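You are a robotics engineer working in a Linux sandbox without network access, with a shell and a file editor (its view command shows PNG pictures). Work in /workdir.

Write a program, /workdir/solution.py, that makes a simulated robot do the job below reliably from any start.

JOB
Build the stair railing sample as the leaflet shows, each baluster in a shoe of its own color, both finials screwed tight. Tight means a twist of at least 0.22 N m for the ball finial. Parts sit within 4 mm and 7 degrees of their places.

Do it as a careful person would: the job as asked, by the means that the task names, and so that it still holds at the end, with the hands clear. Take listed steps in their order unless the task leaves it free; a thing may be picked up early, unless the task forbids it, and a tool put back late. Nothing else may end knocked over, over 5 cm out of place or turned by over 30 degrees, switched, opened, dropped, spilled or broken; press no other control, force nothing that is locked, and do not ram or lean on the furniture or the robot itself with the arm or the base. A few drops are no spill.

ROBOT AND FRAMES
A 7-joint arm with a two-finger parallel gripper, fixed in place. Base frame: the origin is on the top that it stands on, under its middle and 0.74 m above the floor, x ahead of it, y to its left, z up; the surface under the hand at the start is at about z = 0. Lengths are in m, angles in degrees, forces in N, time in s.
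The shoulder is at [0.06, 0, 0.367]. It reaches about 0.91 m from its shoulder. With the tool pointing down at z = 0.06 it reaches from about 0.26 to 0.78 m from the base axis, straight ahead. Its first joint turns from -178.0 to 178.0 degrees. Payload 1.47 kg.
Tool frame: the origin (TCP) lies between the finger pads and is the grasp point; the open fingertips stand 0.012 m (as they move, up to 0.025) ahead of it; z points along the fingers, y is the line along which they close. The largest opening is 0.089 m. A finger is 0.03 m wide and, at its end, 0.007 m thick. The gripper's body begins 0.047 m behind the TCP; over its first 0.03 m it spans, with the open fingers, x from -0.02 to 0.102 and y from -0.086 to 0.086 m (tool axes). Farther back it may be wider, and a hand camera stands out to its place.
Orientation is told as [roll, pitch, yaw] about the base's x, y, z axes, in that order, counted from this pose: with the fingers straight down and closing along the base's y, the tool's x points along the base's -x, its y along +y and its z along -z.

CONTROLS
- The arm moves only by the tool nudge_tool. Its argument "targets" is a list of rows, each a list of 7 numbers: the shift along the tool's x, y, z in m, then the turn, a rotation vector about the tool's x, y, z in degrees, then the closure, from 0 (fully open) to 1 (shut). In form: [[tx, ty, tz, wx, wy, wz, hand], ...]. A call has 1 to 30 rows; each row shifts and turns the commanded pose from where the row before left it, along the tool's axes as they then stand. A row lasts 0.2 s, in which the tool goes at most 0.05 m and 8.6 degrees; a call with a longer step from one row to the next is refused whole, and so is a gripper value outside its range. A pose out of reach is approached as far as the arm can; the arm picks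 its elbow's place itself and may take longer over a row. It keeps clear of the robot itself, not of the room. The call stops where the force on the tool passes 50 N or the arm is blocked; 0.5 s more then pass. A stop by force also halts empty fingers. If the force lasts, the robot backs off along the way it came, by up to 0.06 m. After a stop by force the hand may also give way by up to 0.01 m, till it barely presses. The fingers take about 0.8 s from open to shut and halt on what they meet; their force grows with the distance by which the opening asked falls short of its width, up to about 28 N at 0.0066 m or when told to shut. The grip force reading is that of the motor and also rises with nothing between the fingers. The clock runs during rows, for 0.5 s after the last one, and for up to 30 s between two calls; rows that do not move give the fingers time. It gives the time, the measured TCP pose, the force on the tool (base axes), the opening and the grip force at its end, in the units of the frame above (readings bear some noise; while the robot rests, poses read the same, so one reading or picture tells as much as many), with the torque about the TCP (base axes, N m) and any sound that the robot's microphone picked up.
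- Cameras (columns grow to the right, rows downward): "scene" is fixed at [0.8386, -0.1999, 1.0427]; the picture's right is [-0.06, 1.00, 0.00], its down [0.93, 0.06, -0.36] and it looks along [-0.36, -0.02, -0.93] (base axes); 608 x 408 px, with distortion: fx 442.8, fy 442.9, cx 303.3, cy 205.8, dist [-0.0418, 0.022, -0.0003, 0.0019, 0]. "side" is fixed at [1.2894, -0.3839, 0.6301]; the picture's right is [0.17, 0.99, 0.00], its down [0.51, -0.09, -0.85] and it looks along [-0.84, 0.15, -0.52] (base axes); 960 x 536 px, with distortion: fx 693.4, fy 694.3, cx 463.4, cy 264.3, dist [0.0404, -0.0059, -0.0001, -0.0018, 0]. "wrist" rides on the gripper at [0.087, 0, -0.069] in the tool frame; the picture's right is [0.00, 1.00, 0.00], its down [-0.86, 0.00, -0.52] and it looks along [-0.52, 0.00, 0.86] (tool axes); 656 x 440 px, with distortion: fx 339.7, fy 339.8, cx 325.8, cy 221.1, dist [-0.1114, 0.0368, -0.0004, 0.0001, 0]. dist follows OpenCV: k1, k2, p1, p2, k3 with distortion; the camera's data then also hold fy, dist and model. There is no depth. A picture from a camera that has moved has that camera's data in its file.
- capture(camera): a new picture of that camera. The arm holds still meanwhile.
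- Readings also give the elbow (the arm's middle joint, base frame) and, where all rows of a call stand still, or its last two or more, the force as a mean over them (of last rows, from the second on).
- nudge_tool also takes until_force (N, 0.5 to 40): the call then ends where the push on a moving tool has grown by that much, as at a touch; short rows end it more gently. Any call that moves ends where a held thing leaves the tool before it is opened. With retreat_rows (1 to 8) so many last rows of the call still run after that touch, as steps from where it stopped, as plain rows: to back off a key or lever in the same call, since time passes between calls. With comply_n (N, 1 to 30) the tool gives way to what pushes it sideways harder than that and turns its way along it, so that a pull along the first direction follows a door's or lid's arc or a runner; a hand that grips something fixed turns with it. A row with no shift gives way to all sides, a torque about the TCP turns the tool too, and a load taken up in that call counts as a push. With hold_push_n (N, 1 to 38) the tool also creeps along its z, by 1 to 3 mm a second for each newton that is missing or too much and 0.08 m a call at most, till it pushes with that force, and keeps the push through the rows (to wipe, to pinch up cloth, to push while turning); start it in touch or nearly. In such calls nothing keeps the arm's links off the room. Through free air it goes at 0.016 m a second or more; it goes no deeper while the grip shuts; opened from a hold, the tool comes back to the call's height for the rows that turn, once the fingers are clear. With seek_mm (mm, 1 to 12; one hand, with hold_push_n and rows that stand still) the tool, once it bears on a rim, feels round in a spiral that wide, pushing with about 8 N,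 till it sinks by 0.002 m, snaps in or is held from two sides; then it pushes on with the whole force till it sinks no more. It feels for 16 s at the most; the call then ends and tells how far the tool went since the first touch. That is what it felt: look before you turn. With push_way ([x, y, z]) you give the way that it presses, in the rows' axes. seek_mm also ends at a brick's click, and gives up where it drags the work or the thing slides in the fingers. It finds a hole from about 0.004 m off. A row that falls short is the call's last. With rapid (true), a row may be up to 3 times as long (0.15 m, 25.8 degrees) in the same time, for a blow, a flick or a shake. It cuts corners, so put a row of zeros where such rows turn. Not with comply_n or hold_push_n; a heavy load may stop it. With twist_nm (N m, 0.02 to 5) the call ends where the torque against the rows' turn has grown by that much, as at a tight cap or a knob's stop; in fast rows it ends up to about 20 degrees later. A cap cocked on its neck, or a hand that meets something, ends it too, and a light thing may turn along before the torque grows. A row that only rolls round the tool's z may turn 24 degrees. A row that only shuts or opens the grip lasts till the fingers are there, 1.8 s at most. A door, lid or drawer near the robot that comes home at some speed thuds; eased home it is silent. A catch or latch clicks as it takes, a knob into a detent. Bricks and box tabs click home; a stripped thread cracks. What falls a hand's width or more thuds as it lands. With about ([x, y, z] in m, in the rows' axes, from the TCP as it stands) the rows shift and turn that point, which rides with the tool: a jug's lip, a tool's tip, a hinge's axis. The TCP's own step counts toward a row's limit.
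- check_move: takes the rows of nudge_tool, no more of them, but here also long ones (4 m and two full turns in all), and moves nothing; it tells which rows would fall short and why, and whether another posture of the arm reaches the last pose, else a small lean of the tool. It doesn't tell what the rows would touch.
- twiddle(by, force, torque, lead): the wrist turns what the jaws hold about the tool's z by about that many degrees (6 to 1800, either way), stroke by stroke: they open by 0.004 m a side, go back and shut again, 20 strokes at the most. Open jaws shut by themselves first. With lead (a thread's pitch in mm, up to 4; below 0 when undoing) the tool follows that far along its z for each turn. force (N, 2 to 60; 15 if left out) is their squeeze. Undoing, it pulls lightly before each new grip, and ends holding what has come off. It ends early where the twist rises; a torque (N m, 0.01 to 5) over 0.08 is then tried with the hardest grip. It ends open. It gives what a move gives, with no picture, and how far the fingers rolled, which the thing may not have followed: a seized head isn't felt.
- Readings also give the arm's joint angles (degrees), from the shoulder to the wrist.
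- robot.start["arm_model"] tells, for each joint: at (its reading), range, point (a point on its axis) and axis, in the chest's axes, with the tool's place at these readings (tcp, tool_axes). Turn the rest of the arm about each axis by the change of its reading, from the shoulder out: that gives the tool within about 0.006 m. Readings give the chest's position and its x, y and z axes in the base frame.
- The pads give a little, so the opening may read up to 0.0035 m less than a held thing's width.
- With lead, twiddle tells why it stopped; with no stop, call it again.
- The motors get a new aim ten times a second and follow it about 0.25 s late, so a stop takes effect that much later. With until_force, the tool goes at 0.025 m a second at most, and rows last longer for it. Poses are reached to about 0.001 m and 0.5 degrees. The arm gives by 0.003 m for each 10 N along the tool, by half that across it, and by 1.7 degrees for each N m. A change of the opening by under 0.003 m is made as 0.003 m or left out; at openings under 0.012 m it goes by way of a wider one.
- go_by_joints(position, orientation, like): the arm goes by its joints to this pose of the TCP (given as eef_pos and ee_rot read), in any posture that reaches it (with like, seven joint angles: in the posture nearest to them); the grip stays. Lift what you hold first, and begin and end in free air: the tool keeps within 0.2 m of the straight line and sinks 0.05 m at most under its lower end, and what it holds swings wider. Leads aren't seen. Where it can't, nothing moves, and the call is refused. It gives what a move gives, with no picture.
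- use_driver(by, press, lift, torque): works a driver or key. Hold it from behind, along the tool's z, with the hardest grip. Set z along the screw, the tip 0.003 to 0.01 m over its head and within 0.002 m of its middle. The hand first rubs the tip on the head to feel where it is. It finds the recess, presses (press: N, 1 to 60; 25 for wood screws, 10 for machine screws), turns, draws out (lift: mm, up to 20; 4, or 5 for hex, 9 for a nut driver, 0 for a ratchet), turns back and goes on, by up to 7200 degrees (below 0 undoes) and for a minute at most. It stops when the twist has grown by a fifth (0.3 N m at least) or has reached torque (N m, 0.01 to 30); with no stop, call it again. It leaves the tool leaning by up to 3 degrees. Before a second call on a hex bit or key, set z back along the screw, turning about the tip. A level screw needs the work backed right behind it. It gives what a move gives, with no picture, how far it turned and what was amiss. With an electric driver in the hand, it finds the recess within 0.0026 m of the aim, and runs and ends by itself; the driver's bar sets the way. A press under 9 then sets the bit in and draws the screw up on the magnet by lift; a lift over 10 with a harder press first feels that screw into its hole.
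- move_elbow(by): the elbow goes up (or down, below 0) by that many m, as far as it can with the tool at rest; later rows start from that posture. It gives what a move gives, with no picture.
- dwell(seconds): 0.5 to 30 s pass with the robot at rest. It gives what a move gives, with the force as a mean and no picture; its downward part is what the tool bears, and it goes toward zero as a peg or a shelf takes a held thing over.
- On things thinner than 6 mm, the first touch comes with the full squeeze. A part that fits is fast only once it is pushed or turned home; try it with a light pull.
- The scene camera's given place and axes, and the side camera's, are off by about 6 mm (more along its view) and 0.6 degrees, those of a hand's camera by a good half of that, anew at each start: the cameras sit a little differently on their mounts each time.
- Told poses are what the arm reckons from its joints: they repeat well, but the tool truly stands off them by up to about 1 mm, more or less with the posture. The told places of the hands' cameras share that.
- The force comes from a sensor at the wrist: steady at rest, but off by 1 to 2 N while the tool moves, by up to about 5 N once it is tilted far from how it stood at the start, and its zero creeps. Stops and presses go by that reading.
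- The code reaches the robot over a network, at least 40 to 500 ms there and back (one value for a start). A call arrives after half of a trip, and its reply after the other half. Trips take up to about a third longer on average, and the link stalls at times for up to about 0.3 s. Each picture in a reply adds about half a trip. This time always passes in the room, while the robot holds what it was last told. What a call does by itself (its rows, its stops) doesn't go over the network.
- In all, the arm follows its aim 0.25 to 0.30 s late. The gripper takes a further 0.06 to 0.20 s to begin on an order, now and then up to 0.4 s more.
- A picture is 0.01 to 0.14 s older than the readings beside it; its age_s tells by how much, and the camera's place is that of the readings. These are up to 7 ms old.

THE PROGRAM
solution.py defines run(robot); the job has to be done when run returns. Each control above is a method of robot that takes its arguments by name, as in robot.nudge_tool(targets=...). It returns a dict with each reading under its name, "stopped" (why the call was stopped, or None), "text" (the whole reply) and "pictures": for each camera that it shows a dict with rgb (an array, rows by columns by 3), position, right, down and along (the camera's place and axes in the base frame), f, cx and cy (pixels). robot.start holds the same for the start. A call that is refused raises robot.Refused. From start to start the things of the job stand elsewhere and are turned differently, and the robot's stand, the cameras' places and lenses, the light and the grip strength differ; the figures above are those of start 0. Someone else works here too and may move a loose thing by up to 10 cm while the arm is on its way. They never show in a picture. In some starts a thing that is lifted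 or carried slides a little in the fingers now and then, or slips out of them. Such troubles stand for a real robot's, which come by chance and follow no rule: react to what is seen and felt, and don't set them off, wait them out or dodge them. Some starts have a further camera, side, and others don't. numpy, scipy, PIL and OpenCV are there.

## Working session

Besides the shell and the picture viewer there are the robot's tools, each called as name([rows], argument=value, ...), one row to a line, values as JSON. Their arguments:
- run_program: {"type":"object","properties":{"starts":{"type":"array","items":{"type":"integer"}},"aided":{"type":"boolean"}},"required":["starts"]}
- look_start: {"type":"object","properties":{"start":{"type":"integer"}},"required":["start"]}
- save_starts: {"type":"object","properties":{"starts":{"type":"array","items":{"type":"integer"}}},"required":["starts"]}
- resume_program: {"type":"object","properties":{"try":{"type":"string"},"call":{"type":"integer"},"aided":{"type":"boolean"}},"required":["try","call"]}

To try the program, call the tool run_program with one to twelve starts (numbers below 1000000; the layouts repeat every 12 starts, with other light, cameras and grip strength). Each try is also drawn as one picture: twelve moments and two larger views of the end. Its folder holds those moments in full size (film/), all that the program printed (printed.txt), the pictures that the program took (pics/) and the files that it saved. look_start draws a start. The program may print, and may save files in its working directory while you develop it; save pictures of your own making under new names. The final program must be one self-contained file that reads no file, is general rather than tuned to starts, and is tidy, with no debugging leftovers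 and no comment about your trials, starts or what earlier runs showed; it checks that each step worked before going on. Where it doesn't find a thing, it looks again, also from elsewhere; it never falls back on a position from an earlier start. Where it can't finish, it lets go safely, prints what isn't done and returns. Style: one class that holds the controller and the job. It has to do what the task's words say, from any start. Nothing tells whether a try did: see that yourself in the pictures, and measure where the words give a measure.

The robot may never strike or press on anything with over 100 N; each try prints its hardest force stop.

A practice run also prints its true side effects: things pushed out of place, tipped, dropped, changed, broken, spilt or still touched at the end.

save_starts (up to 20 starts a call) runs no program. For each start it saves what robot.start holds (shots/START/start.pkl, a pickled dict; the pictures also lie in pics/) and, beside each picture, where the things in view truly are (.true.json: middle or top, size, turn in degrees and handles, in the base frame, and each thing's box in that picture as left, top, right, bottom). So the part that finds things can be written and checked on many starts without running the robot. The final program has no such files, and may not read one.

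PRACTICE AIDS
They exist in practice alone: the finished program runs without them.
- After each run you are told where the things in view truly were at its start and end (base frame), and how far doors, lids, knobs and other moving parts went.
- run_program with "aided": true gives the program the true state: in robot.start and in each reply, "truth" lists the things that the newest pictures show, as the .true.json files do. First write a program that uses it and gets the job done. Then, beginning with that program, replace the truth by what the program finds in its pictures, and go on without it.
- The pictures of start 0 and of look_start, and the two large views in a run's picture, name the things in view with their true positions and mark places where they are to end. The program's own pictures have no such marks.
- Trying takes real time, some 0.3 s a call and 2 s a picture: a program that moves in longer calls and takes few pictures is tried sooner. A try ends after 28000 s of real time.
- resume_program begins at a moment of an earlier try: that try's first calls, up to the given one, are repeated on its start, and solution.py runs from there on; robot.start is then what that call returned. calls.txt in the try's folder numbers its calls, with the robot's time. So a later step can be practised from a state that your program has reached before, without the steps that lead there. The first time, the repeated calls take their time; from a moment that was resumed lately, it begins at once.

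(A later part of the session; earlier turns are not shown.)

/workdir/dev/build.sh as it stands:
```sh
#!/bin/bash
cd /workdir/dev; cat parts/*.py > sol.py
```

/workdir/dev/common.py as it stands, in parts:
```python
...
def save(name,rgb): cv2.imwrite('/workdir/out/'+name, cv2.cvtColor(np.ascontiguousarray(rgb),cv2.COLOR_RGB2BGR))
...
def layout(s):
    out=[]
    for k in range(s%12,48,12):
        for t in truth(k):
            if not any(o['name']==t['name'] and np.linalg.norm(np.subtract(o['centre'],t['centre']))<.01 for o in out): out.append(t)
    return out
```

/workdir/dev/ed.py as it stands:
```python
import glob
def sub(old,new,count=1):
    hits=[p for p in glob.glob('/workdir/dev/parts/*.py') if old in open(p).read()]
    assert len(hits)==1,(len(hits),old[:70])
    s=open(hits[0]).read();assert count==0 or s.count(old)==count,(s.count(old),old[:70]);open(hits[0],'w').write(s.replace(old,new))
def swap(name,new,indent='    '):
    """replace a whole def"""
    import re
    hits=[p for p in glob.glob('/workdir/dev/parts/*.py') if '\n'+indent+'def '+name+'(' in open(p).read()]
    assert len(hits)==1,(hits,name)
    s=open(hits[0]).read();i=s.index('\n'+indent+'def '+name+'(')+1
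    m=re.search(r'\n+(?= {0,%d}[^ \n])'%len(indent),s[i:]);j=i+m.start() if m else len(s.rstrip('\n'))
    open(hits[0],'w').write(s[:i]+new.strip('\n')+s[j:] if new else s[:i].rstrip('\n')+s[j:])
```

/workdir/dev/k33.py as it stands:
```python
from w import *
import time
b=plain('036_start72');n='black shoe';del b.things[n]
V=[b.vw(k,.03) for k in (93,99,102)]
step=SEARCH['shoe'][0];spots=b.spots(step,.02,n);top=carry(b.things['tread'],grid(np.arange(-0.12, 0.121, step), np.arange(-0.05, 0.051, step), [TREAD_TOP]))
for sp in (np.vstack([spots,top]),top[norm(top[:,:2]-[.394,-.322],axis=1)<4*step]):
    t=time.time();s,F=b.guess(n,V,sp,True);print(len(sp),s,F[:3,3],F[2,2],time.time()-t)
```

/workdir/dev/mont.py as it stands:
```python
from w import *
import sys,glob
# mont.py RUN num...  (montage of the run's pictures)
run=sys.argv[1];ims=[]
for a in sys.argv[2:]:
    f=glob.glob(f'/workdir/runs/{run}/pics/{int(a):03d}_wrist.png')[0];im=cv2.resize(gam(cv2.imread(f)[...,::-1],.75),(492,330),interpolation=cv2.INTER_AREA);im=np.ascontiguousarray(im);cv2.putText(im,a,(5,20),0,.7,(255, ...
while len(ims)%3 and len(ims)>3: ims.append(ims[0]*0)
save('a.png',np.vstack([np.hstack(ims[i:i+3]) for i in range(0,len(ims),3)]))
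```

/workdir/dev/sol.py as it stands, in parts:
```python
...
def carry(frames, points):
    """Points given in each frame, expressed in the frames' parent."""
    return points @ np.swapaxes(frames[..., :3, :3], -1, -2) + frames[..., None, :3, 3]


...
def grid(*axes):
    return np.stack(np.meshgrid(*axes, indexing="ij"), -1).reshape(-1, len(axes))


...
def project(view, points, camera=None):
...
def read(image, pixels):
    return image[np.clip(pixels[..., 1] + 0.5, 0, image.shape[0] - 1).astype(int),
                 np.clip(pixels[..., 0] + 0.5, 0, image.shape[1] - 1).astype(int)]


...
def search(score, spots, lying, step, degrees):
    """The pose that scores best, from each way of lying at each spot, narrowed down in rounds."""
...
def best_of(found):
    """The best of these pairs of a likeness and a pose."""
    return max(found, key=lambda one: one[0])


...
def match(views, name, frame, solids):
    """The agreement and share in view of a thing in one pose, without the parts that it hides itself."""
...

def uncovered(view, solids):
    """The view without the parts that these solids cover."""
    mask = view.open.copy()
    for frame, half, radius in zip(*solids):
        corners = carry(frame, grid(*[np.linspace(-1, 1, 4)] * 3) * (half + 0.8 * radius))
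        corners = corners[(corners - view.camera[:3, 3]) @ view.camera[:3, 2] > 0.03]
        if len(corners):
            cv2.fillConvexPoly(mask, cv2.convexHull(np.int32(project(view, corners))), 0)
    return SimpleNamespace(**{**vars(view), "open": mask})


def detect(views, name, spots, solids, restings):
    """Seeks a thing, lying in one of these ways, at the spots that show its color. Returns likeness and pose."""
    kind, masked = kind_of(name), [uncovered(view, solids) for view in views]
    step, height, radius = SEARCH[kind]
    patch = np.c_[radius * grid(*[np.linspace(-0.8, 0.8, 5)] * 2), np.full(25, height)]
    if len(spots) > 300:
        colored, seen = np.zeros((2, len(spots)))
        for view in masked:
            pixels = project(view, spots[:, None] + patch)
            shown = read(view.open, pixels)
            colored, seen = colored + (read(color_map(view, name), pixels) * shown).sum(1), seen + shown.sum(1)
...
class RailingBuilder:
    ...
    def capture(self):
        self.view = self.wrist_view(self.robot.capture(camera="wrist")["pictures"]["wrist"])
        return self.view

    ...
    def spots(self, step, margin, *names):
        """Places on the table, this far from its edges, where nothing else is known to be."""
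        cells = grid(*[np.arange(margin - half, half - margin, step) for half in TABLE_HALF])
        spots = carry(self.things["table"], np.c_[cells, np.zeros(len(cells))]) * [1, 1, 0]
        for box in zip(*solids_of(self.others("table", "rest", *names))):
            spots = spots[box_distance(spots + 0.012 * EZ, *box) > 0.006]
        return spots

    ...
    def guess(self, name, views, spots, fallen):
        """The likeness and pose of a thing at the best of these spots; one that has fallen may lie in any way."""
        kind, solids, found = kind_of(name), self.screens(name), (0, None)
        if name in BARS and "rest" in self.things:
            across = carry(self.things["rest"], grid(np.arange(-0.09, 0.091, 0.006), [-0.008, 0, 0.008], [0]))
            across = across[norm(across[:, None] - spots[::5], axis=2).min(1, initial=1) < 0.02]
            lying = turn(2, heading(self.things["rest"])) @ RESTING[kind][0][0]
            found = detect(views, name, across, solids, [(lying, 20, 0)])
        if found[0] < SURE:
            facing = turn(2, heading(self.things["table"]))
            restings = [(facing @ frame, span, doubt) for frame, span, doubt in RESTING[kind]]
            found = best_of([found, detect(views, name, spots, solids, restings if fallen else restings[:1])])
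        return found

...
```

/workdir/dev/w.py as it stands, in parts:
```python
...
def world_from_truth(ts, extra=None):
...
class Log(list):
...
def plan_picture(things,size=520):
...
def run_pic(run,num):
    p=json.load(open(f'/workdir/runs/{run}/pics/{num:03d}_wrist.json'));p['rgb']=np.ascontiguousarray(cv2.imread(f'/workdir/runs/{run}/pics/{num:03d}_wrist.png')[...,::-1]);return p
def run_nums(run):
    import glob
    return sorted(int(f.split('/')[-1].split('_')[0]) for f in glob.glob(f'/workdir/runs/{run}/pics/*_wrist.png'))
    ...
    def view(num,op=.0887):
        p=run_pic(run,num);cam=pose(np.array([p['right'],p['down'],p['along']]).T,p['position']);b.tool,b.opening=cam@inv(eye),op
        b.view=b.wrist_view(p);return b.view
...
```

```bash
cd /workdir/dev; python3 - <<'E'
from ed import *
swap('uncovered','''
def uncovered(view, solids, level):
    """The view without the parts that are covered by those of these solids that rise above a level."""
    mask = view.open.copy()
    for frame, half, radius in zip(*solids):
        corners = carry(frame, grid(*[np.linspace(-1, 1, 4)] * 3) * (half + 0.8 * radius))
        corners = corners[(corners - view.camera[:3, 3]) @ view.camera[:3, 2] > 0.03]
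        if (corners[:, 2] > level).any():
            cv2.fillConvexPoly(mask, cv2.convexHull(np.int32(project(view, corners))), 0)
    return SimpleNamespace(**{**vars(view), "open": mask})
''',indent='')
sub('''[uncovered(view, solids) for view in views]''','''[uncovered(view, solids, spots[:, 2].max(initial=0)) for view in views]''')
sub('''            found = best_of([found, detect(views, name, spots, solids, restings if fallen else restings[:1])])
''','''            for level in (spots[spots[:, 2] < 0.01], spots[spots[:, 2] > 0.01]):
                found = best_of([found, detect(views, name, level, solids, restings if fallen else restings[:1])])
''')
E
sh build.sh; OMP_NUM_THREADS=1 python3 k33.py; cd ../runs/036_start73; grep -n twiddle calls.txt; ls pics | grep png | tr '\n' ' ' | sed 's/_wrist.png//g' | cut -c1-900
```

```text
calibrated [ 0.002 -0.001 -0.003  0.001 -0.003  0.   ] 1.371
22799 1.0148985414216987 [ 0.394 -0.321  0.03 ] 0.9999999999999999 5.365355968475342
52 1.0137219249336709 [ 0.394 -0.321  0.03 ] 1.0 2.5149176120758057
689:689 1085.2 s twiddle
690:690 1147.3 s twiddle
691:691 1171.7 s twiddle
000_scene.png 000_side.png 000 003 007 010 014 017 022 026 032 037 041 046 053 061 064 074 078 083 093 099 1002 1006 1009 1017 1020 1024 1027 1030 1036 1041 1046 1050 1054 1059 105 1063 1069 1074 1078 1083 1087 108 1090 1094 1102 1108 1115 1121 1128 1138 1144 1148 1152 1156 1161 1164 1167 1172 1175 1178 1182 1187 1190 1194 1198 1202 1207 1211 1216 121 1222 1226 1233 1239 1243 1246 1249 1253 1258 125 1265 1274 127 1282 1286 1291 1296 1300 1304 1312 1319 1323 1328 1333 1337 1342 1346 1352 1357 135 1361 1366 1370 1375 1378 1382 1389 1394 1399 1404 1408 1413 1416 1419 1423 1426 1429 142 1432 1436 1439 1442 1447 1451 1456 1461 1465 1470 1488 1494 1498 149 1503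 1509 1516 152 157 160 165 177 184 186 197 199 204 214 221 228 231 248 251 255 262 269 286 289 294 311 315 319 333 336 341 352 355 360 373 380 385 387 413 417 422 432 441 448 450 464 469 473 483 489 496 499 521 525 530 538 545 560 569 57
```

```bash
cd /workdir/dev; cat > cp.py <<'E'
import sys
from w import run_nums
# cp.py RUN from to : calls with picture numbers
run=sys.argv[1];nums=iter(run_nums(run)[1:]);out=[]
for l in open(f'/workdir/runs/{run}/calls.txt'):
    w=l.split()
    if not w[0].isdigit(): continue
    t='%s:%s'%(w[0],w[3][0]) if w[3]!='capture' else '%s:[%d]@%.0f'%(w[0],next(nums),float(w[1]))
    if int(sys.argv[2])<=int(w[0])<=int(sys.argv[3]): out.append(t)
print(' '.join(out))
E
python3 cp.py 036_start73 690 800
```

```text
690:t 691:t 692:n 693:n 694:[743]@1176 695:g 696:n 697:[746]@1179 698:n 699:g 700:g 701:g 702:g 703:n 704:n 705:[754]@1193 706:n 707:n 708:n 709:n 710:n 711:n 712:[761]@1201 713:n 714:[763]@1203 715:n 716:g 717:n 718:g 719:n 720:g 721:n 722:g 723:n 724:g 725:n 726:g 727:n 728:g 729:n 730:g 731:n 732:g 733:n 734:g 735:n 736:[786]@1238 737:n 738:n 739:n 740:n 741:g 742:g 743:g 744:g 745:g 746:g 747:n 748:n 749:[799]@1262 750:n 751:n 752:n 753:n 754:n 755:n 756:[806]@1270 757:n 758:[809]@1272 759:n 760:g 761:n 762:n 763:n 764:g 765:g 766:n 767:[818]@1291 768:g 769:n 770:[821]@1295 771:g 772:n 773:[824]@1302 774:g 775:n 776:[827]@1312 777:g 778:n 779:[830]@1324 780:g 781:g 782:n 783:[835]@1341 784:g 785:n 786:[838]@1356 787:g 788:g 789:n 790:[842]@1376 791:g 792:g 793:g 794:n 795:[847]@1400 796:g 797:g 798:n 799:[852]@1424 800:g
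```

```bash
cd /workdir/dev; python3 mont.py 036_start73 799 806 809 818 821 824; sed -n 756,768p ../runs/036_start73/calls.txt; for k in 799 806 809; do head -c 150 ../runs/036_start73/pics/${k}_wrist.json; echo; done
```

```text
756 1270.0 s capture
757 1272.2 s nudge_tool
758 1272.2 s capture
759 1282.2 s nudge_tool
760 1283.1 s go_by_joints
761 1284.9 s nudge_tool
762 1286.1 s nudge_tool
763 1287.1 s nudge_tool
764 1288.2 s go_by_joints
765 1290.0 s go_by_joints
766 1290.8 s nudge_tool
767 1290.9 s capture
768 1294.0 s go_by_joints
{"position": [0.3085, -0.0548, 0.159], "right": [-0.7041, 0.7101, -0.0039], "down": [0.6054, 0.603, 0.5194], "along": [0.3712, 0.3634, -0.8545], "f": 
{"position": [0.3082, -0.0565, 0.1005], "right": [-0.7094, 0.7048, 0.0021], "down": [0.6057, 0.6081, 0.513], "along": [0.3604, 0.3652, -0.8583], "f": 
{"position": [0.3079, -0.0567, 0.1147], "right": [-0.7097, 0.7045, 0.0024], "down": [0.6056, 0.6083, 0.5131], "along": [0.3601, 0.3656, -0.8583], "f":
```

View /workdir/out/a.png

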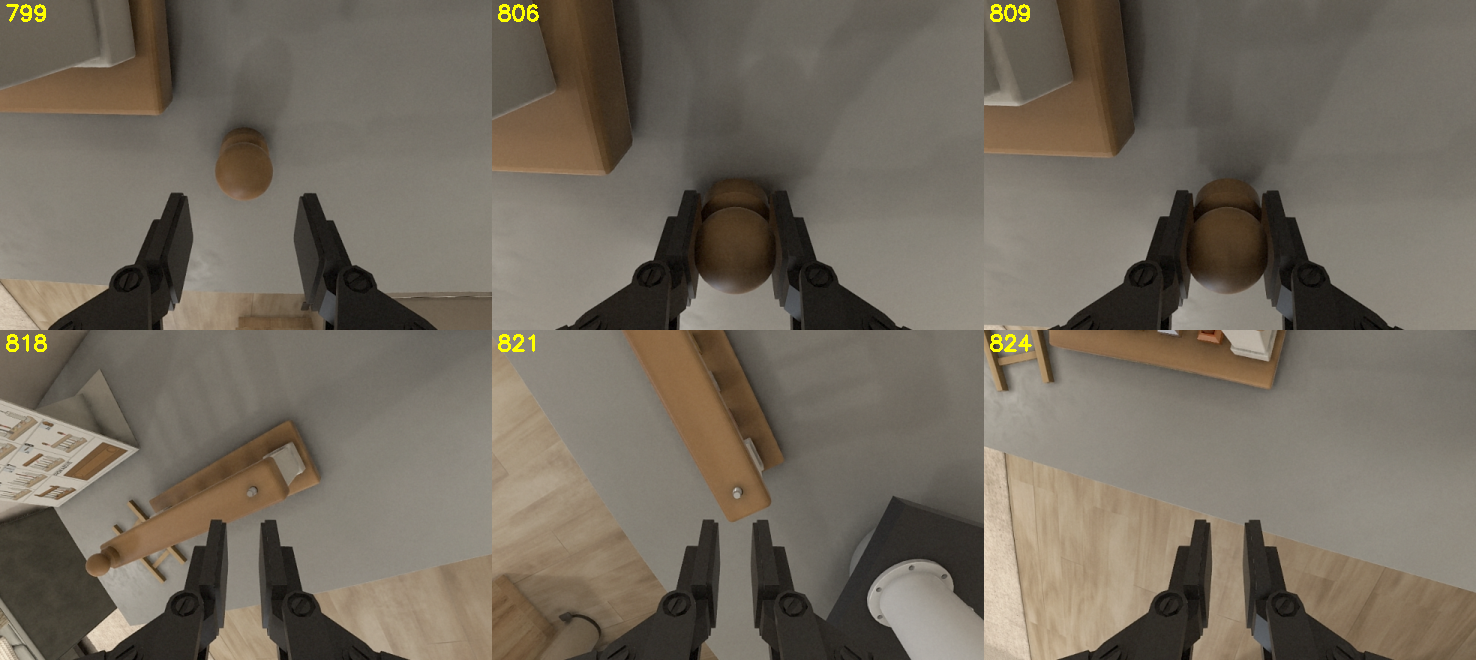

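```bash
cd /workdir/dev; cat sl.py; python3 sl.py 0 | cut -c1-220; cat > ../solution.py <<'E'
def run(robot):
    r=robot.start
    print(r['time_s'],r['eef_pos'],r['ee_rot'],r['opening'],r['stopped'])
    for k in range(8):
        r=robot.capture(camera='side')
        print(r.get('time_s'),[(t['centre'],t.get('tilt')) for t in r['truth'] if 'finial' in t['name'] and t['centre'][2]<.2])
E
```

```text
import glob,re,sys
for d in sorted(sum([glob.glob('/workdir/runs/%s*'%a) for a in sys.argv[1:]],[])):
    try: L=open(d+'/log.txt').read().split('\n')
    except: continue
    name=None;g=0;out=[];t0=0;p0=None
    for i,l in enumerate(L):
        if l.startswith('* grip '): name=' '.join(l.split()[2:4])
        m=re.search(r' t(\d+) p(\[[^]]*\])',l)
        if m: t,p=int(m[1]),eval(m[2])
        if l.startswith('* gripped'): g+=1;t0=t;p0=p
        if 'held thing left' in l and m: out.append('%s grasp%d +%ds d%.2f z%.2f %s'%(name,g,t-t0,sum((a-b)**2 for a,b in zip(p,p0 or p))**.5,p[2],l.split()[0]))
    if out: print(d.split('/')[-1],g,out)
022_start19 15 ['black shoe grasp1 +2s d0.06 z0.09 #63']
022_start21 7 ['black shoe grasp1 +2s d0.05 z0.09 #48', 'black shoe grasp2 +3s d0.07 z0.11 #70']
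022_start23 9 ['black shoe grasp1 +1s d0.05 z0.08 #49', 'silver shoe grasp4 +2s d0.06 z0.09 #145']
023_start23 11 ['first finial grasp11 +6s d0.16 z0.18 #474']
024_start10 13 ['black shoe grasp2 +6s d0.15 z0.14 #114', 'first finial grasp13 +15s d0.32 z0.11 #657']
024_start21 20 ['black shoe grasp1 +10s d0.15 z0.18 #53', 'black shoe grasp2 +41s d0.51 z0.10 #94', 'copper shoe grasp8 +2s d0.04 z0.07 #330']
024_start23 2 ['gold shoe grasp2 +9s d0.28 z0.24 #96']
024_start6 14 ['copper bar grasp9 +119s d0.28 z0.05 #591']
025_start23 15 ['first finial grasp11 +3s d0.05 z0.08 #524', 'second finial grasp15 +2s d0.05 z0.27 #687']
025_start27 14 ['second finial grasp14 +3s d0.05 z0.27 #718']
025_start32 15 ['second finial grasp12 +2s d0.02 z0.06 #674']
028_start35 2 ['gold shoe grasp2 +61s d0.25 z0.17 #430']
031_start35 10 ['rail 6.09 grasp10 +7s d0.17 z0.19 #483']
031_start51 14 ['black shoe grasp1 +7s d0.10 z0.13 #50', 'gold shoe grasp3 +4s d0.07 z0.11 #128', 'second finial grasp14 +19s d0.13 z0.12 #717']
031_start56 16 ['second finial grasp14 +38s d0.35 z0.32 #661']
031_start57 15 ['second finial grasp13 +37s d0.32 z0.06 #663']
034_start64 21 ['silver shoe grasp6 +2s d0.05 z0.08 #268', 'copper shoe grasp9 +47s d0.29 z0.03 #404', 'second finial grasp17 +23s d0.10 z0.07 #802']
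```

resume_program(try="036_start73", call=761, aided=true)

```text
start 73: the program ran to its end; ended at 1286 s after 8 calls; force stops 0; side effects: finial on the floor; picture: runs/037_start73/film.png
truly, at the start (base frame, m): black baluster shoe middle [0.529, -0.011, 0.01], turned -3.0 degrees; black twisted baluster middle [0.627, -0.449, 0.018], turned 151.0 degrees; gold baluster shoe middle [0.504, 0.044, 0.01], turned 110.0 degrees; gold knuckle baluster middle [0.672, -0.474, 0.018], turned 151.0 degrees; silver baluster shoe middle [0.198, 0.044, 0.01], turned 21.0 degrees; silver twisted baluster middle [0.718, -0.499, 0.018], turned 151.0 degrees; copper baluster shoe middle [0.649, -0.094, 0.01], turned -56.0 degrees; copper knuckle baluster middle [0.581, -0.424, 0.018], turned 151.0 degrees; oak handrail middle [0.544, -0.138, 0.014], turned 128.0 degrees; ball finial middle [0.379, 0.129, 0.018], turned 135.0 degrees; ball finial middle [0.295, -0.311, 0.018], turned -61.0 degrees; stair tread middle [0.453, -0.217, 0.098], turned 133.0 degrees
truly, at the end (base frame, m): black baluster shoe middle [0.51, -0.279, 0.037], turned 43.0 degrees; black twisted baluster middle [0.51, -0.279, 0.088], turned -47.0 degrees; gold baluster shoe middle [0.473, -0.238, 0.037], turned 133.0 degrees; gold knuckle baluster middle [0.473, -0.238, 0.088], turned 133.0 degrees; silver baluster shoe middle [0.434, -0.197, 0.037], turned -47.0 degrees; silver twisted baluster middle [0.434, -0.196, 0.088], turned 133.0 degrees; copper baluster shoe middle [0.397, -0.155, 0.037], turned 43.0 degrees; copper knuckle baluster middle [0.397, -0.154, 0.088], turned -47.0 degrees; oak handrail middle [0.453, -0.216, 0.17], turned 133.0 degrees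; ball finial middle [0.497, 0.266, -0.654], turned 86.0 degrees; ball finial middle [0.55, -0.321, 0.208], turned 180.0 degrees; stair tread middle [0.454, -0.217, 0.098], turned 133.0 degrees
1284.9 [0.3844, 0.0386, 0.186] [18.8, -19.0, 40.5] 0.0 stopped in row 7: the held thing left the tool; the commanded pose is now the measured one
None [([0.444, 0.172, 0.018], 92)]
None [([0.451, 0.171, 0.018], 84)]
None [([0.447, 0.176, 0.017], 85)]
None [([0.452, 0.181, 0.016], 65)]
None [([0.475, 0.201, -0.027], 4)]
None [([0.501, 0.223, -0.248], 65)]
None [([0.525, 0.245, -0.662], 132)]
None [([0.509, 0.258, -0.62], 111)]
```

```bash
cd /workdir/dev; cat parts/40_plan.py; sed -n 1,81p parts/20_kin.py
```

```text
# ---------------------------------------------------------------- grips and ways

def covered(grips, width, points):
    """For each grip, the share of these points on a thing's side that the pads cover."""
    side = carry(inv(grips), points)
    return ((np.abs(side[..., 0]) < 0.0155) & (side[..., 2] < fingertip(width))).mean(1)


def shoe_grips():
    """Grips on two of a shoe's straight sides; the more of a side the pads cover, the better."""
    pitch, depth, across = grid(np.arange(-176, 181, 8), np.arange(-0.006, 0.0121, 0.001), [-0.008, 0, 0.008]).T
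    grips = shift(z=0.00625) @ DOWN @ turn(1, pitch) @ shift(across, 0, depth - fingertip(SHOE_WIDTH))
    cover = covered(grips, SHOE_WIDTH, grid(np.linspace(-0.014, 0.014, 15), [0], np.linspace(0.0005, 0.012, 12)))
    good = cover > 0.2
    return grips[good], 4 * (1 - cover[good]), pitch[good]


def bar_grips(alongs, upright):
    """Grips across a baluster; to stand it upright, the hand camera has to sight along it to its tip."""
    pitch, along, depth = grid(np.arange(-40, 36, 5), alongs, np.arange(-0.002, 0.0141, 0.002)).T
    grips = shift(z=along) @ turn(1, -90) @ turn(1, -pitch) @ shift(z=depth - fingertip(BAR_WIDTH))
    cover = covered(grips, BAR_WIDTH, grid(np.linspace(-0.0055, 0.0055, 12), [0], np.linspace(-BAR_HALF, BAR_HALF, 79)))
    cost = 8 * (1 - cover / cover.max()) + 60 * (0.014 - depth) + 60 * np.abs(along - alongs[0])
    return grips, cost + (np.abs(pitch - 20) / 8 + 4 * (pitch < 15) if upright else np.abs(pitch) / 20), pitch


def rail_grips(sides):
    """Grips across the rail from these sides, in degrees from its top."""
    pitch, along, side = grid(np.arange(-40, 41, 10), [0, -0.015, 0.015, -0.03, 0.03], sides).T
    depth, width = 0.009 - 0.0155 * np.abs(np.sin(np.radians(pitch))), RAIL_HEIGHT if sides[0] % 180 else RAIL_WIDTH
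    grips = shift(along, 0, RAIL_HEIGHT / 2) @ turn(0, side) @ DOWN @ shift(z=depth) @ turn(1, pitch)
    return grips @ shift(z=-fingertip(width)), np.abs(pitch) / 20 + 60 * np.abs(along), np.arange(len(grips))


def finial_grips(pitches):
    pitch, depth = grid(pitches, np.arange(0.006, 0.0231, 0.002)).T
    grips = shift(z=BALL_CENTRE - 0.004 * (pitch != 0)) @ DOWN @ turn(1, pitch) @ shift(z=depth - fingertip(0.036))
    return grips, 150 * (0.023 - depth) + (pitch > 0), pitch


def finial_end_grips():
    """Grips on a lying finial's foot and crown, for where there is no room at its sides."""
    depth, flip = grid(np.arange(0.006, 0.0141, 0.002), [-90, 90]).T
    grips = shift(z=FINIAL_HEIGHT / 2) @ turn(0, flip) @ shift(z=depth - fingertip(FINIAL_HEIGHT))
    return grips, 150 * (0.023 - depth), flip


def rough_grips(points):
    """Tool poses that close on the outline of these points, heading by heading, with their costs and the width."""
    tilt, across, depth = grid(np.arange(-80, 81, 10), [0, -0.007, 0.007], [-0.002, 0.003, 0.008]).T
    headings = turn(2, np.arange(180))
    narrowest = headings[np.argmin(np.ptp(headings[:, :3, 1] @ points.T, axis=1))]
    for axes in narrowest @ turn(2, np.arange(0, 360, 15)):
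        low, high = np.percentile(carry(inv(axes), points), [0, 100], axis=0)
        width = high[1] - low[1]
        if width < FULL_OPENING - PLAY:
            tools = axes @ shift(*(low + high) / 2) @ DOWN @ turn(1, tilt) @ shift(across, 0, depth - fingertip(width))
            yield tools, 150 * (width + np.abs(across) - 2 * depth), width


def rest_grips():
    """Grips on one of the rest's two battens."""
    pitch, along, side = grid(np.arange(-45, 46, 15), np.arange(-0.104, 0.105, 0.0104), [-0.055, 0.055]).T
    lowest = np.where(np.abs(np.abs(along) - 0.05) < 0.02, 0.006, 0.0025) + 0.0155 * np.abs(np.sin(np.radians(pitch)))
    grips = shift(along, side, lowest) @ DOWN @ turn(1, pitch) @ shift(z=-fingertip(0.014))
    cover = covered(grips, 0.014, grid(np.arange(-0.097, 0.0971, 0.001), [0], np.linspace(0, 0.0105, 12)))
    good = cover > 0.03
    return grips[good], (0.2 / np.maximum(cover, 0.03) + 20 * np.abs(along))[good], np.flatnonzero(good)


def post_grips():
    """Grips on one of the tread's posts; the lower, the better for dragging it."""
    pitch, facing, height = grid(np.arange(-90, 91, 15), [0, 90, 180, 270], np.arange(0.08, 0.141, 0.02)).T
    grips = shift(POST_X, 0, height) @ turn(2, facing) @ DOWN @ turn(1, pitch) @ shift(z=0.008 - fingertip(POST_WIDTH))
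    return grips, 40 * (height - 0.08), np.arange(len(grips))


def rail_presses():
    """Tool poses with the parted fingertips just above the rail's top, lined up with its length."""
    pitch, along = grid(np.arange(-45, 46, 15), [0, -0.03, 0.03]).T
    lowest = RAIL_HEIGHT + 0.003 + 0.0155 * np.abs(np.sin(np.radians(pitch)))
    grips = shift(along, 0, lowest) @ turn(2, 90) @ DOWN @ turn(1, pitch) @ shift(z=-fingertip(RAIL_WIDTH + PLAY))
    return grips, np.abs(pitch) / 20 + 40 * np.abs(along), np.arange(len(grips))


# For each kind: its width between the fingers, and how far above its place it is lined up.
WIDTH = {"shoe": SHOE_WIDTH, "twisted": BAR_WIDTH, "knuckle": BAR_WIDTH, "rail": RAIL_WIDTH, "finial": 0.036,
         "rest": 0.014, "tread": POST_WIDTH}
RISE = {"shoe": 0.015, "twisted": 0.05, "knuckle": 0.05, "rail": 0.05, "finial": 0.025}
LIFT = 0.015                       # how far a thing is lifted straight up when it is taken
PLAY, LETTING_GO = 0.016, 0.008    # how much wider than a thing the fingers part before and after a grip
# The grips for putting a part in its place, for only moving it, and for sliding a thing on the table.
GRIPS = {"shoe": shoe_grips(), "rail": rail_grips([0]), "finial": finial_grips([0]),
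         **dict.fromkeys(("twisted", "knuckle"), bar_grips([0.058, 0.052, 0.064], True))}
MOVING_GRIPS = {"shoe": [GRIPS["shoe"]], "rail": [GRIPS["rail"], rail_grips([90, -90]), rail_grips([180])],
                "finial": [finial_grips(np.arange(-120, 121, 5)), finial_end_grips()],
                **dict.fromkeys(("twisted", "knuckle"), [bar_grips([0.058, 0.07], False)])}
SLIDING_GRIPS = {"rest": rest_grips(), "tread": post_grips(), "rail": rail_presses()}
RAISING_GRIP = finial_grips([60])[0][1]    # a finial is laid down only where this grip can stand it up again


def width_of(name, grip):
    """A thing's width between the fingers, which may close along its height."""
    kind = kind_of(name)
    return {"finial": FINIAL_HEIGHT, "rail": RAIL_HEIGHT}[kind] if abs(grip[2, 1]) > 0.7 else WIDTH[kind]


def fitting(name, grips):
    """Whether the thing keeps clear of the gripper's body in each grip."""
    hand = hand_spheres(width_of(name, grips[0]))
    return clearance(grips, hand[hand[:, 3] > 0.01], solids_of({name: np.eye(4)})) > 0.002


def backed_off(tools, distances):
    """For each tool pose, the poses that lie these distances behind it."""
    return tools[..., None, :, :] @ shift(z=-np.asarray(distances))


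def empty_path(tools):
    """The open hand's way out from a grip."""
    return backed_off(tools, [0, 0.025, 0.05, 0.075])


def loaded_path(name, tools, taking):
    """The hand's way out from a grip with the thing: up, then back. A finial is kept low, since it would roll far.

    A hand that has come in at a flat angle, as it does under an overhang, draws the thing out the same way.
    """
    flat = taking & (tools[..., 2, 2] > -0.6)
    raised = shift(z=np.where(flat, 0.003, LIFT if taking else RISE[kind_of(name)])) @ tools @ shift(z=-0.05 * flat)
    return np.concatenate([backed_off(tools, [0]), backed_off(raised, [0] if name in FINIALS else [0, 0.03, 0.06])], -3)


def ways(paths, things, load, keep=30):
    """Postures in which the arm runs freely along each path of tool poses.

    Returns the path's index, the posture at the path's end, and a cost for cramped postures and a wrist bent back.
    """
    index, joints = postures(paths[:, 0])
    cost = np.zeros(len(index))
    for step in range(paths.shape[1]):
        if not len(index):
            break
        joints, there = follow(joints, paths[index, step], 4 if step else 1)
        links = forward(joints)[1]
        room, margin = arm_clearance(links, things, load), np.degrees(joint_margin(joints))
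        agility = np.linalg.svd(jacobian(links), compute_uv=False)[:, -1]
        cost = np.maximum(cost, 100 * np.maximum(0.04 - room, 0) + np.maximum(25 - margin, 0) / 8
                          + 0.15 / np.maximum(agility, 1e-3) + 5 * (joints[:, 5] < 0))
        good = np.flatnonzero(there & (room > 0.008) & (margin > 5) & (agility > 0.02))
        if not step:
            good = good[np.lexsort((cost[good], index[good]))]
            good = good[np.arange(len(good)) - np.searchsorted(index[good], index[good]) < keep]
        index, joints, cost = index[good], joints[good], cost[good]
    return index, joints, cost


def travel(a, b):
    """Cost of going between postures."""
    return norm((a - b) * [1, 1, 0.8, 0.8, 0.5, 0.5, 0.3], axis=-1)


def sway(a, b):
    """Cost of carrying a thing between postures: the more the tool tilts and strays on the way, the higher."""
    stray = forward((a + b) / 2)[0] - (forward(a)[0] + forward(b)[0]) / 2
    return travel(a, b) + norm(stray[..., :3, :], axis=-2) @ [0, 1, 5, 10]


def arches(start, goal):
    """Series of postures that take the tool to the goal without swaying it, over higher and higher arches.

    Each arch is first tried from a pillar, on which the lower end is raised to the height of the other.
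    """
    ends = np.array([start, goal])
    tools, shares = forward(ends)[0], np.linspace(0, 1, 4 + int(np.abs(goal - start).max() / 0.4))
    pillars = follow(ends, shift(z=tools[:, 2, 3].max() - tools[:, 2, 3]) @ tools, 12)[0]
    for rise, wide in sorted(grid([0, 0.015, 0.04, 0.08, 0.14, 0.22], [0, 0.06, -0.07, 0.12]), key=norm):
        for feet in (pillars, ends) if np.ptp(tools[:, 2, 3]) > 0.05 else (ends,):
            straight = np.array([blend(*forward(feet)[0], share) for share in shares])
            bulge = rise * EZ + wide * unit((straight[:, :3, 3] - SHOULDER) * [1, 1, 0])
            arch = pose(None, (1 - (2 * shares[:, None] - 1) ** 4) * bulge) @ straight
            stops, there = follow(np.linspace(*feet, len(shares)), arch, 8)
            if there.all() and np.abs(np.diff(stops, axis=0)).max() < 0.9:
                yield [start, *(stop for stop in stops if travel(stop, ends).min() > 0.01), goal]


def route(start, goal, room, rng):
    """Postures between which straight joint moves keep clear; room(postures) gives the clearance.

    Without random numbers, only ways that keep the tool steady are tried.
    """
    ends = np.array([start, goal])
    spare = np.minimum(room(ends) - 0.002, 0.7 * room(ends))

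    def advance(a, b):
        """The posture up to which the straight way from a to b is clear."""
        line = np.linspace(a, b, 2 + int(np.abs(a - b).max() / 0.012))
        clear = room(line) > np.minimum(0.025 if rng else 0.02, (spare + 0.06 * travel(line[:, None], ends)).min(1))
        return b if clear.all() else line[int(0.8 * np.argmin(clear))]

    def grow(tree, target):
        branch = min(tree, key=lambda stops: travel(stops[-1], target))
        tree.append(branch + [advance(branch[-1], target)])
        return tree[-1]

    def shorten(stops):
        if len(stops) == 1:
            return []
        farthest = next(k for k in range(len(stops) - 1, 0, -1) if k == 1 or advance(stops[0], stops[k]) is stops[k])
        return [stops[farthest]] + shorten(stops[farthest:])

    if not rng:
        return next((stops[1:] for stops in arches(start, goal)
                     if all(advance(a, b) is b for a, b in zip(stops, stops[1:]))), None)
    if advance(start, goal) is goal:
        return [goal]
    trees, steps, tools = ([[start]], [[goal]]), np.arange(1, 6)[:, None] * 0.025, forward(ends)[0]
    tools = np.concatenate([shift(z=steps) @ tools, tools @ shift(z=-steps)]).reshape(-1, 4, 4)
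    escapes = follow(np.resize(ends, (len(tools), 7)), tools, 8)[0]
    for attempt in range(900):
        if attempt < len(escapes):
            target = escapes[attempt]
        else:
            guesses = rng.normal(start + rng.random((60, 1)) * (goal - start), min(0.15 + attempt / 150, 1.5))
            target = guesses[np.argmax((room(guesses) > 0.028) * (1 + (guesses[:, 5] > 0.2)))]
        one = grow(trees[attempt % 2], np.clip(target, *(JOINT_RANGE + [0.05, -0.05]).T))
        other = grow(trees[1 - attempt % 2], one[-1])
        if other[-1] is one[-1]:
            return shorten((one + other[-2::-1])[::-1 if attempt % 2 else 1])
    return None


def near_chord(start, goal):
    """Whether the tool stays near the straight line in a straight joint move."""
    track = forward(np.linspace(start, goal, 13))[0][:, :3, 3]
    bulge = norm(track - np.linspace(track[0], track[-1], 13), axis=1).max()
    return bulge < 0.1 and track[:, 2].min() > track[[0, -1], 2].min() - 0.025 and np.abs(goal - start).max() < 2

# ---------------------------------------------------------------- the arm

DOWN = turn(1, 180)
SHOULDER = np.array([0.06, 0.0, 0.367])
UPPER_ARM = np.array([0.0525, 0.0, 0.293])
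FOREARM = np.array([-0.0775, 0.0, 0.3425])
WRIST_TO_TCP = np.array([-0.076, 0.0, 0.2468])
JOINT_RANGE = np.radians([[-175, 175], [-116, 118], [-175, 175], [-3, 181],
                          [-175, 175], [-95, 178], [-175, 175]])


def forward(joints):
    """Tool poses and the frames of the seven links for a stack of postures."""
    rotation, origin, links = np.eye(3), SHOULDER, []
    for i, offset in enumerate((0, 0, 0, UPPER_ARM, FOREARM, 0, WRIST_TO_TCP)):
        if np.ndim(offset):
            origin = origin + rotation @ offset
        rotation = rotation @ spin(1 if i % 2 else 2, joints[..., i])
        links.append(pose(rotation, origin))
    return links[-1] @ turn(2, 180), links


def jacobian(links):
    """Tool velocity per joint rate; turns count with a lever of 0.3 m."""
    tcp = links[-1][..., :3, 3]
    columns = []
    for i, link in enumerate(links):
        axis = link[..., :3, 1 if i % 2 else 2]
        columns.append(np.concatenate([np.cross(axis, tcp - link[..., :3, 3]), 0.3 * axis], -1))
    return np.stack(columns, -1)


def postures(tools, step=6.0):
    """All postures that reach each tool pose, sampled over the last joint: (pose index, joints)."""
    q7 = np.radians(np.arange(-168, 169, step))
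    index = np.repeat(np.arange(len(tools)), 2 * len(q7))
    side = np.tile(np.repeat([1.0, -1.0], len(q7)), len(tools))
    q7 = np.tile(q7, 2 * len(tools))
    r6 = tools[index, :3, :3] @ spin(2, -q7 - np.pi)
    span = tools[index, :3, 3] - r6 @ WRIST_TO_TCP - SHOULDER
    upper, fore = norm(UPPER_ARM), norm(FOREARM)
    bend = ((span ** 2).sum(1) - upper ** 2 - fore ** 2) / (2 * upper * fore)
    q4 = np.arccos(np.clip(bend, -1, 1)) + np.arcsin(UPPER_ARM[0] / upper) - np.arcsin(FOREARM[0] / fore)
    seen = spin(1, -q4) @ UPPER_ARM + FOREARM
    y6 = r6[:, :, 1]
    flat = span - (span * y6).sum(1, keepdims=True) * y6
    cos = seen[:, 2] / np.maximum(norm(flat, axis=1), 1e-9)
    sin = side * np.sqrt(np.clip(1 - cos ** 2, 0, 1))
    z4 = cos[:, None] * unit(flat) + sin[:, None] * np.cross(y6, unit(flat))
    x4 = (span - seen[:, 2:] * z4) / seen[:, :1]
    r4 = np.stack([x4, np.cross(z4, x4), z4], -1)
    r3, r56 = r4 @ spin(1, -q4), np.swapaxes(r4, 1, 2) @ r6
    joints = np.stack([np.arctan2(r3[:, 1, 2], r3[:, 0, 2]), np.arccos(np.clip(r3[:, 2, 2], -1, 1)),
                       np.arctan2(r3[:, 2, 1], -r3[:, 2, 0]), q4, np.arctan2(-r56[:, 0, 1], r56[:, 1, 1]),
                       np.arctan2(-r56[:, 2, 0], r56[:, 2, 2]), q7], 1)
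    real = (np.abs(bend) < 1) & (np.abs(cos) < 1)
    joints, index = joints[real], index[real]
    mirrored = joints * [1, -1, 1, 1, 1, 1, 1]
    mirrored[:, [0, 2]] -= np.pi * np.sign(mirrored[:, [0, 2]])
    joints, index = np.vstack([joints, mirrored]), np.tile(index, 2)
    inside = joint_margin(joints) > np.radians(6)
    return index[inside], joints[inside]


def joint_margin(joints):
    return np.minimum(joints - JOINT_RANGE[:, 0], JOINT_RANGE[:, 1] - joints).min(-1)


def follow(joints, tools, rounds=5):
    """The least joint change that brings each posture to its tool pose, and whether it gets there."""
    for _ in range(rounds):
        now, links = forward(joints)
        lean = 0.5 * np.cross(now[:, :3, :3], tools[:, :3, :3], axis=1).sum(2)
        error = np.concatenate([tools[:, :3, 3] - now[:, :3, 3], 0.3 * lean], 1)
        rates = jacobian(links)
        back = np.swapaxes(rates, 1, 2)
        change = (back @ np.linalg.solve(rates @ back + 1e-5 * np.eye(6), error[..., None]))[..., 0]
        joints = joints + change / np.maximum(1, np.abs(change).max(1, keepdims=True) / 0.25)
    return joints, norm(error, axis=1) < 1e-3
```

```bash
cd /workdir/dev; cat > sl2.py <<'E'
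import glob,re,sys,numpy as np
for d in sorted(sum([glob.glob('/workdir/runs/%s*'%a) for a in sys.argv[1:]],[])):
    try: L=open(d+'/log.txt').read().split('\n')
    except: continue
    name=None;th=None
    for i,l in enumerate(L):
        if l.startswith('* grip '): name=' '.join(l.split()[2:4]);fam=l.split()[-1]
        if 'TRUEHOLD' in l: th=re.search(r'tilt (\S+)',l)[1]
        m=re.search(r' t(\d+) p(\[[^]]*\]) r(\[[^]]*\])',l)
        if m: t,p,r=int(m[1]),eval(m[2]),eval(m[3])
        if ('held thing left' in l and m or l.startswith('INJECT')) and 'finial' in name:
            end=next((x for x in L[i:i+400] if re.match(r'\* (close|guess) \w+ finial (0\.[89]|1\.)',x)),None)
            e=np.array(end.split('[')[1].strip(']').split(),float)/1000 if end else None
            print(d.split('/')[-1],l[:6],'fam',fam,'p',p,'r',r,'->',None if e is None else (e.round(3).tolist(),round(float(np.hypot(*(e-p)[:2])),3)))
E
python3 sl2.py 0; cat k22.py
```

```text
023_start23   #474 fam 3.12 p [0.492, 0.3493, 0.1757] r [2.0, -0.6, -83.0] -> ([0.798, 0.16, 0.017], 0.359)
024_start10   #657 fam 3.66 p [0.3195, -0.2068, 0.112] r [39.9, -48.3, 163.5] -> None
025_start23   #524 fam 0.00 p [0.3495, 0.3697, 0.0837] r [-0.2, 0.2, -74.6] -> ([0.35, 0.369, 0.0], 0.001)
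025_start23   #687 fam 0.00 p [0.2938, 0.1927, 0.269] r [0.5, -0.6, 17.9] -> None
025_start27   #718 fam 0.00 p [0.3649, -0.0971, 0.2718] r [0.5, 0.0, 111.5] -> None
025_start32   #674 fam 90.00 p [0.161, 0.1826, 0.0649] r [2.2, 15.0, 11.5] -> ([0.162, 0.163, 0.017], 0.019)
031_start51   #717 fam -35.00 p [0.2352, -0.0187, 0.1188] r [-38.5, 41.7, -138.3] -> ([0.143, 0.04, 0.017], 0.109)
031_start56   #661 fam 0.00 p [0.5241, 0.0796, 0.3164] r [-27.8, 7.9, 148.9] -> ([0.631, 0.029, 0.017], 0.118)
031_start57   #663 fam -35.00 p [0.3101, -0.1675, 0.0617] r [-13.4, -29.7, 139.6] -> ([0.307, -0.179, 0.017], 0.012)
034_start58 INJECT fam 0.00 p [0.3749, -0.0113, 0.1076] r [0.7, 0.0, -106.3] -> ([0.364, -0.014, 0.0], 0.011)
034_start61 INJECT fam 70.00 p [0.3997, -0.3276, 0.1137] r [-44.4, 47.7, 116.7] -> ([0.287, -0.192, 0.017], 0.176)
034_start62 INJECT fam 50.00 p [0.4425, -0.3348, 0.0624] r [0.1, 50.3, 179.8] -> ([0.448, -0.325, 0.017], 0.011)
034_start64   #802 fam 70.00 p [0.2677, -0.301, 0.0659] r [-32.7, 54.2, 114.3] -> ([0.267, -0.322, 0.017], 0.021)
034_start64 INJECT fam 0.00 p [0.283, -0.2591, 0.1205] r [-0.1, 0.3, 121.4] -> ([0.273, -0.309, 0.017], 0.051)
from w import *
import sol,time,sys,types
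for lay in map(int,sys.argv[1:]):
    b=RailingBuilder(types.SimpleNamespace(start=load(lay)));W=world_from_truth(layout(lay),1);W['first finial'],W['second finial']=W.pop('left finial'),W.pop('right finial');b.things=W
    if lay==10: W['tread']=shift(.127,-.195)@turn(2,30)
    b.placed=list(PLACES)[:9];b.set_frame('tread',W['tread']);b.pair_finials();o=[]
    def take(n,g,q):
        F=b.things.pop(n);b.held,b.hold,b.opening=n,inv(g),width_of(n,g);b.tool=loaded_path(n,F@g,True)[-1];b.joints=follow(q[None],b.tool[None],8)[0][0]
    def set_down(T):
        n=b.held;g=inv(b.hold)
        V=variants(n,T);ix,ps,cs=b.options(n,V,g,False);od=np.argsort(cs+sway(b.joints,ps));j=next((k for k in od[:96:8] if b.way_to(ps[k],True)),None);s=j is not None;j=j if s else od[0];st=b.way_to(ps[j])
        Q=np.vstack([np.linspace(x,y,8) for x,y in zip([b.joints]+st,st)]);P=forward(Q)[0]@b.hold@shift(z=.0235)
        o.append('%s%s L%.2f z%.2f e%.2f'%('up' if V[ix[j]][2,2]>.9 else 'lie','' if s else ' RRT',norm(np.diff(P[:,:3,3],axis=0),axis=1).sum(),P[:,2,3].max()-.0235,from_edge(W['table'],P[:,:3,3]).min()))
        o[-1]+=' w%.1f'%sway(b.joints,ps[j])+('' if s else ' %s %s'%(np.degrees(b.joints).round(),np.degrees(ps[j]).round()))
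        b.things[n]=V[ix[j]];b.held=None;b.joints=st[-1]
    b.take,b.set_down=take,set_down
    t=time.time()
    for n in FINIALS:
        try:
            b.fetch(n);set_down(b.things['tread']@PLACES[n])
        except RuntimeError as e: o.append(str(e))
        b.things[n]=b.things['tread']@PLACES[n];o.append('|')
    print(lay,' ; '.join(o),round(time.time()-t),flush=True)
```

```bash
cd /workdir/dev; export OMP_NUM_THREADS=1; python3 k22.py 0 1 2 3 4 5 > o1.txt & python3 k22.py 6 7 8 9 10 11 > o2.txt; wait; cat o1.txt o2.txt; cat > k34.py <<'E'
from w import *
ims=[]
for lay in range(12):
    W=world_from_truth(layout(lay),1);im=plan_picture(W);cv2.putText(im,str(lay),(5,20),0,.7,(0,0,0),2);ims.append(cv2.resize(im,None,fx=.75,fy=.75,interpolation=cv2.INTER_AREA))
save('a.png',np.vstack([np.hstack(ims[i:i+4]) for i in range(0,12,4)]))
E
python3 k34.py
```

```text
0 lie L0.04 z0.02 e0.13 w0.5 ; up L0.08 z0.03 e0.13 w3.5 ; up L0.43 z0.24 e0.16 w1.1 ; | ; up L0.10 z0.03 e0.21 w2.7 ; up L0.33 z0.22 e0.28 w1.4 ; | 8
1 up RRT L0.41 z0.13 e0.24 w4.9 [ 34.  66. -65. 147. 115.  46. 120.] [  -8.   61.  -45.  139.  153.   95. -149.] ; up L0.33 z0.21 e0.28 w0.9 ; | ; up L0.13 z0.03 e0.10 w1.9 ; up L0.33 z0.24 e0.17 w1.3 ; | 7
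2 up L0.31 z0.03 e0.30 w2.2 ; up L0.32 z0.21 e0.28 w0.8 ; | ; lie L0.08 z0.02 e0.10 w0.7 ; up L0.26 z0.03 e0.10 w2.2 ; up L0.33 z0.24 e0.17 w1.1 ; | 7
3 up L0.20 z0.03 e0.30 w2.0 ; up L0.37 z0.21 e0.28 w1.2 ; | ; up RRT L0.62 z0.25 e0.23 w2.6 [ -86.   42.   42.  166.   18.   23. -155.] [-72.  30.  18. 130.  14.  51.  24.] ; up L0.33 z0.21 e0.28 w1.0 ; | 37
4 up L0.18 z0.03 e0.27 w3.9 ; up L0.32 z0.21 e0.28 w0.9 ; | ; up L0.13 z0.03 e0.19 w3.1 ; up RRT L0.57 z0.31 e0.22 w1.7 [ 33.  87. -77. 138.  98.  79. -90.] [  77.   87. -116.  155.   65.   98.  -90.] ; | 11
5 lie RRT L1.10 z0.45 e0.16 w7.2 [ 95.  37. -56. 164.  44.  37. -55.] [  1.  73. -75. 154. 111.  97.  26.] ; up L0.22 z0.10 e0.24 w5.7 ; up L0.47 z0.29 e0.28 w5.4 ; | ; lie L0.19 z0.02 e0.10 w0.9 ; up L0.22 z0.03 e0.07 w3.3 ; up L0.34 z0.21 e0.15 w1.4 ; | 15
6 up L0.30 z0.09 e0.16 w2.0 ; up L0.39 z0.21 e0.16 w1.1 ; | ; up L0.12 z0.03 e0.07 w3.9 ; up L0.32 z0.21 e0.14 w1.2 ; | 7
7 up L0.25 z0.03 e0.25 w2.1 ; up L0.37 z0.21 e0.28 w1.2 ; | ; up L0.16 z0.03 e0.14 w2.2 ; up L0.32 z0.21 e0.14 w1.1 ; | 5
8 up L0.16 z0.03 e0.23 w3.0 ; up L0.35 z0.21 e0.28 w1.2 ; | ; up L0.14 z0.03 e0.16 w2.5 ; up L0.32 z0.21 e0.15 w1.3 ; | 4
9 lie L0.04 z0.02 e0.24 w0.6 ; up L0.12 z0.03 e0.24 w2.3 ; up L0.35 z0.21 e0.28 w1.3 ; | ; lie L0.17 z0.02 e0.10 w0.8 ; up L0.37 z0.03 e0.10 w2.6 ; up L0.32 z0.21 e0.14 w1.4 ; | 9
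10 lie L0.18 z0.02 e0.17 w1.0 ; up RRT L1.14 z0.15 e0.11 w7.4 [-13.  40.  54. 139. -64.  58.   4.] [-45.  62. -46. 125. -15.  48. 137.] ; up L0.37 z0.22 e0.28 w1.7 ; | ; up L0.06 z0.03 e0.19 w1.9 ; up L0.36 z0.22 e0.17 w1.8 ; | 10
11 up L0.24 z0.06 e0.16 w2.0 ; up L0.42 z0.21 e0.16 w1.2 ; | ; up L0.16 z0.03 e0.08 w2.8 ; up L0.32 z0.21 e0.18 w1.3 ; | 5
```

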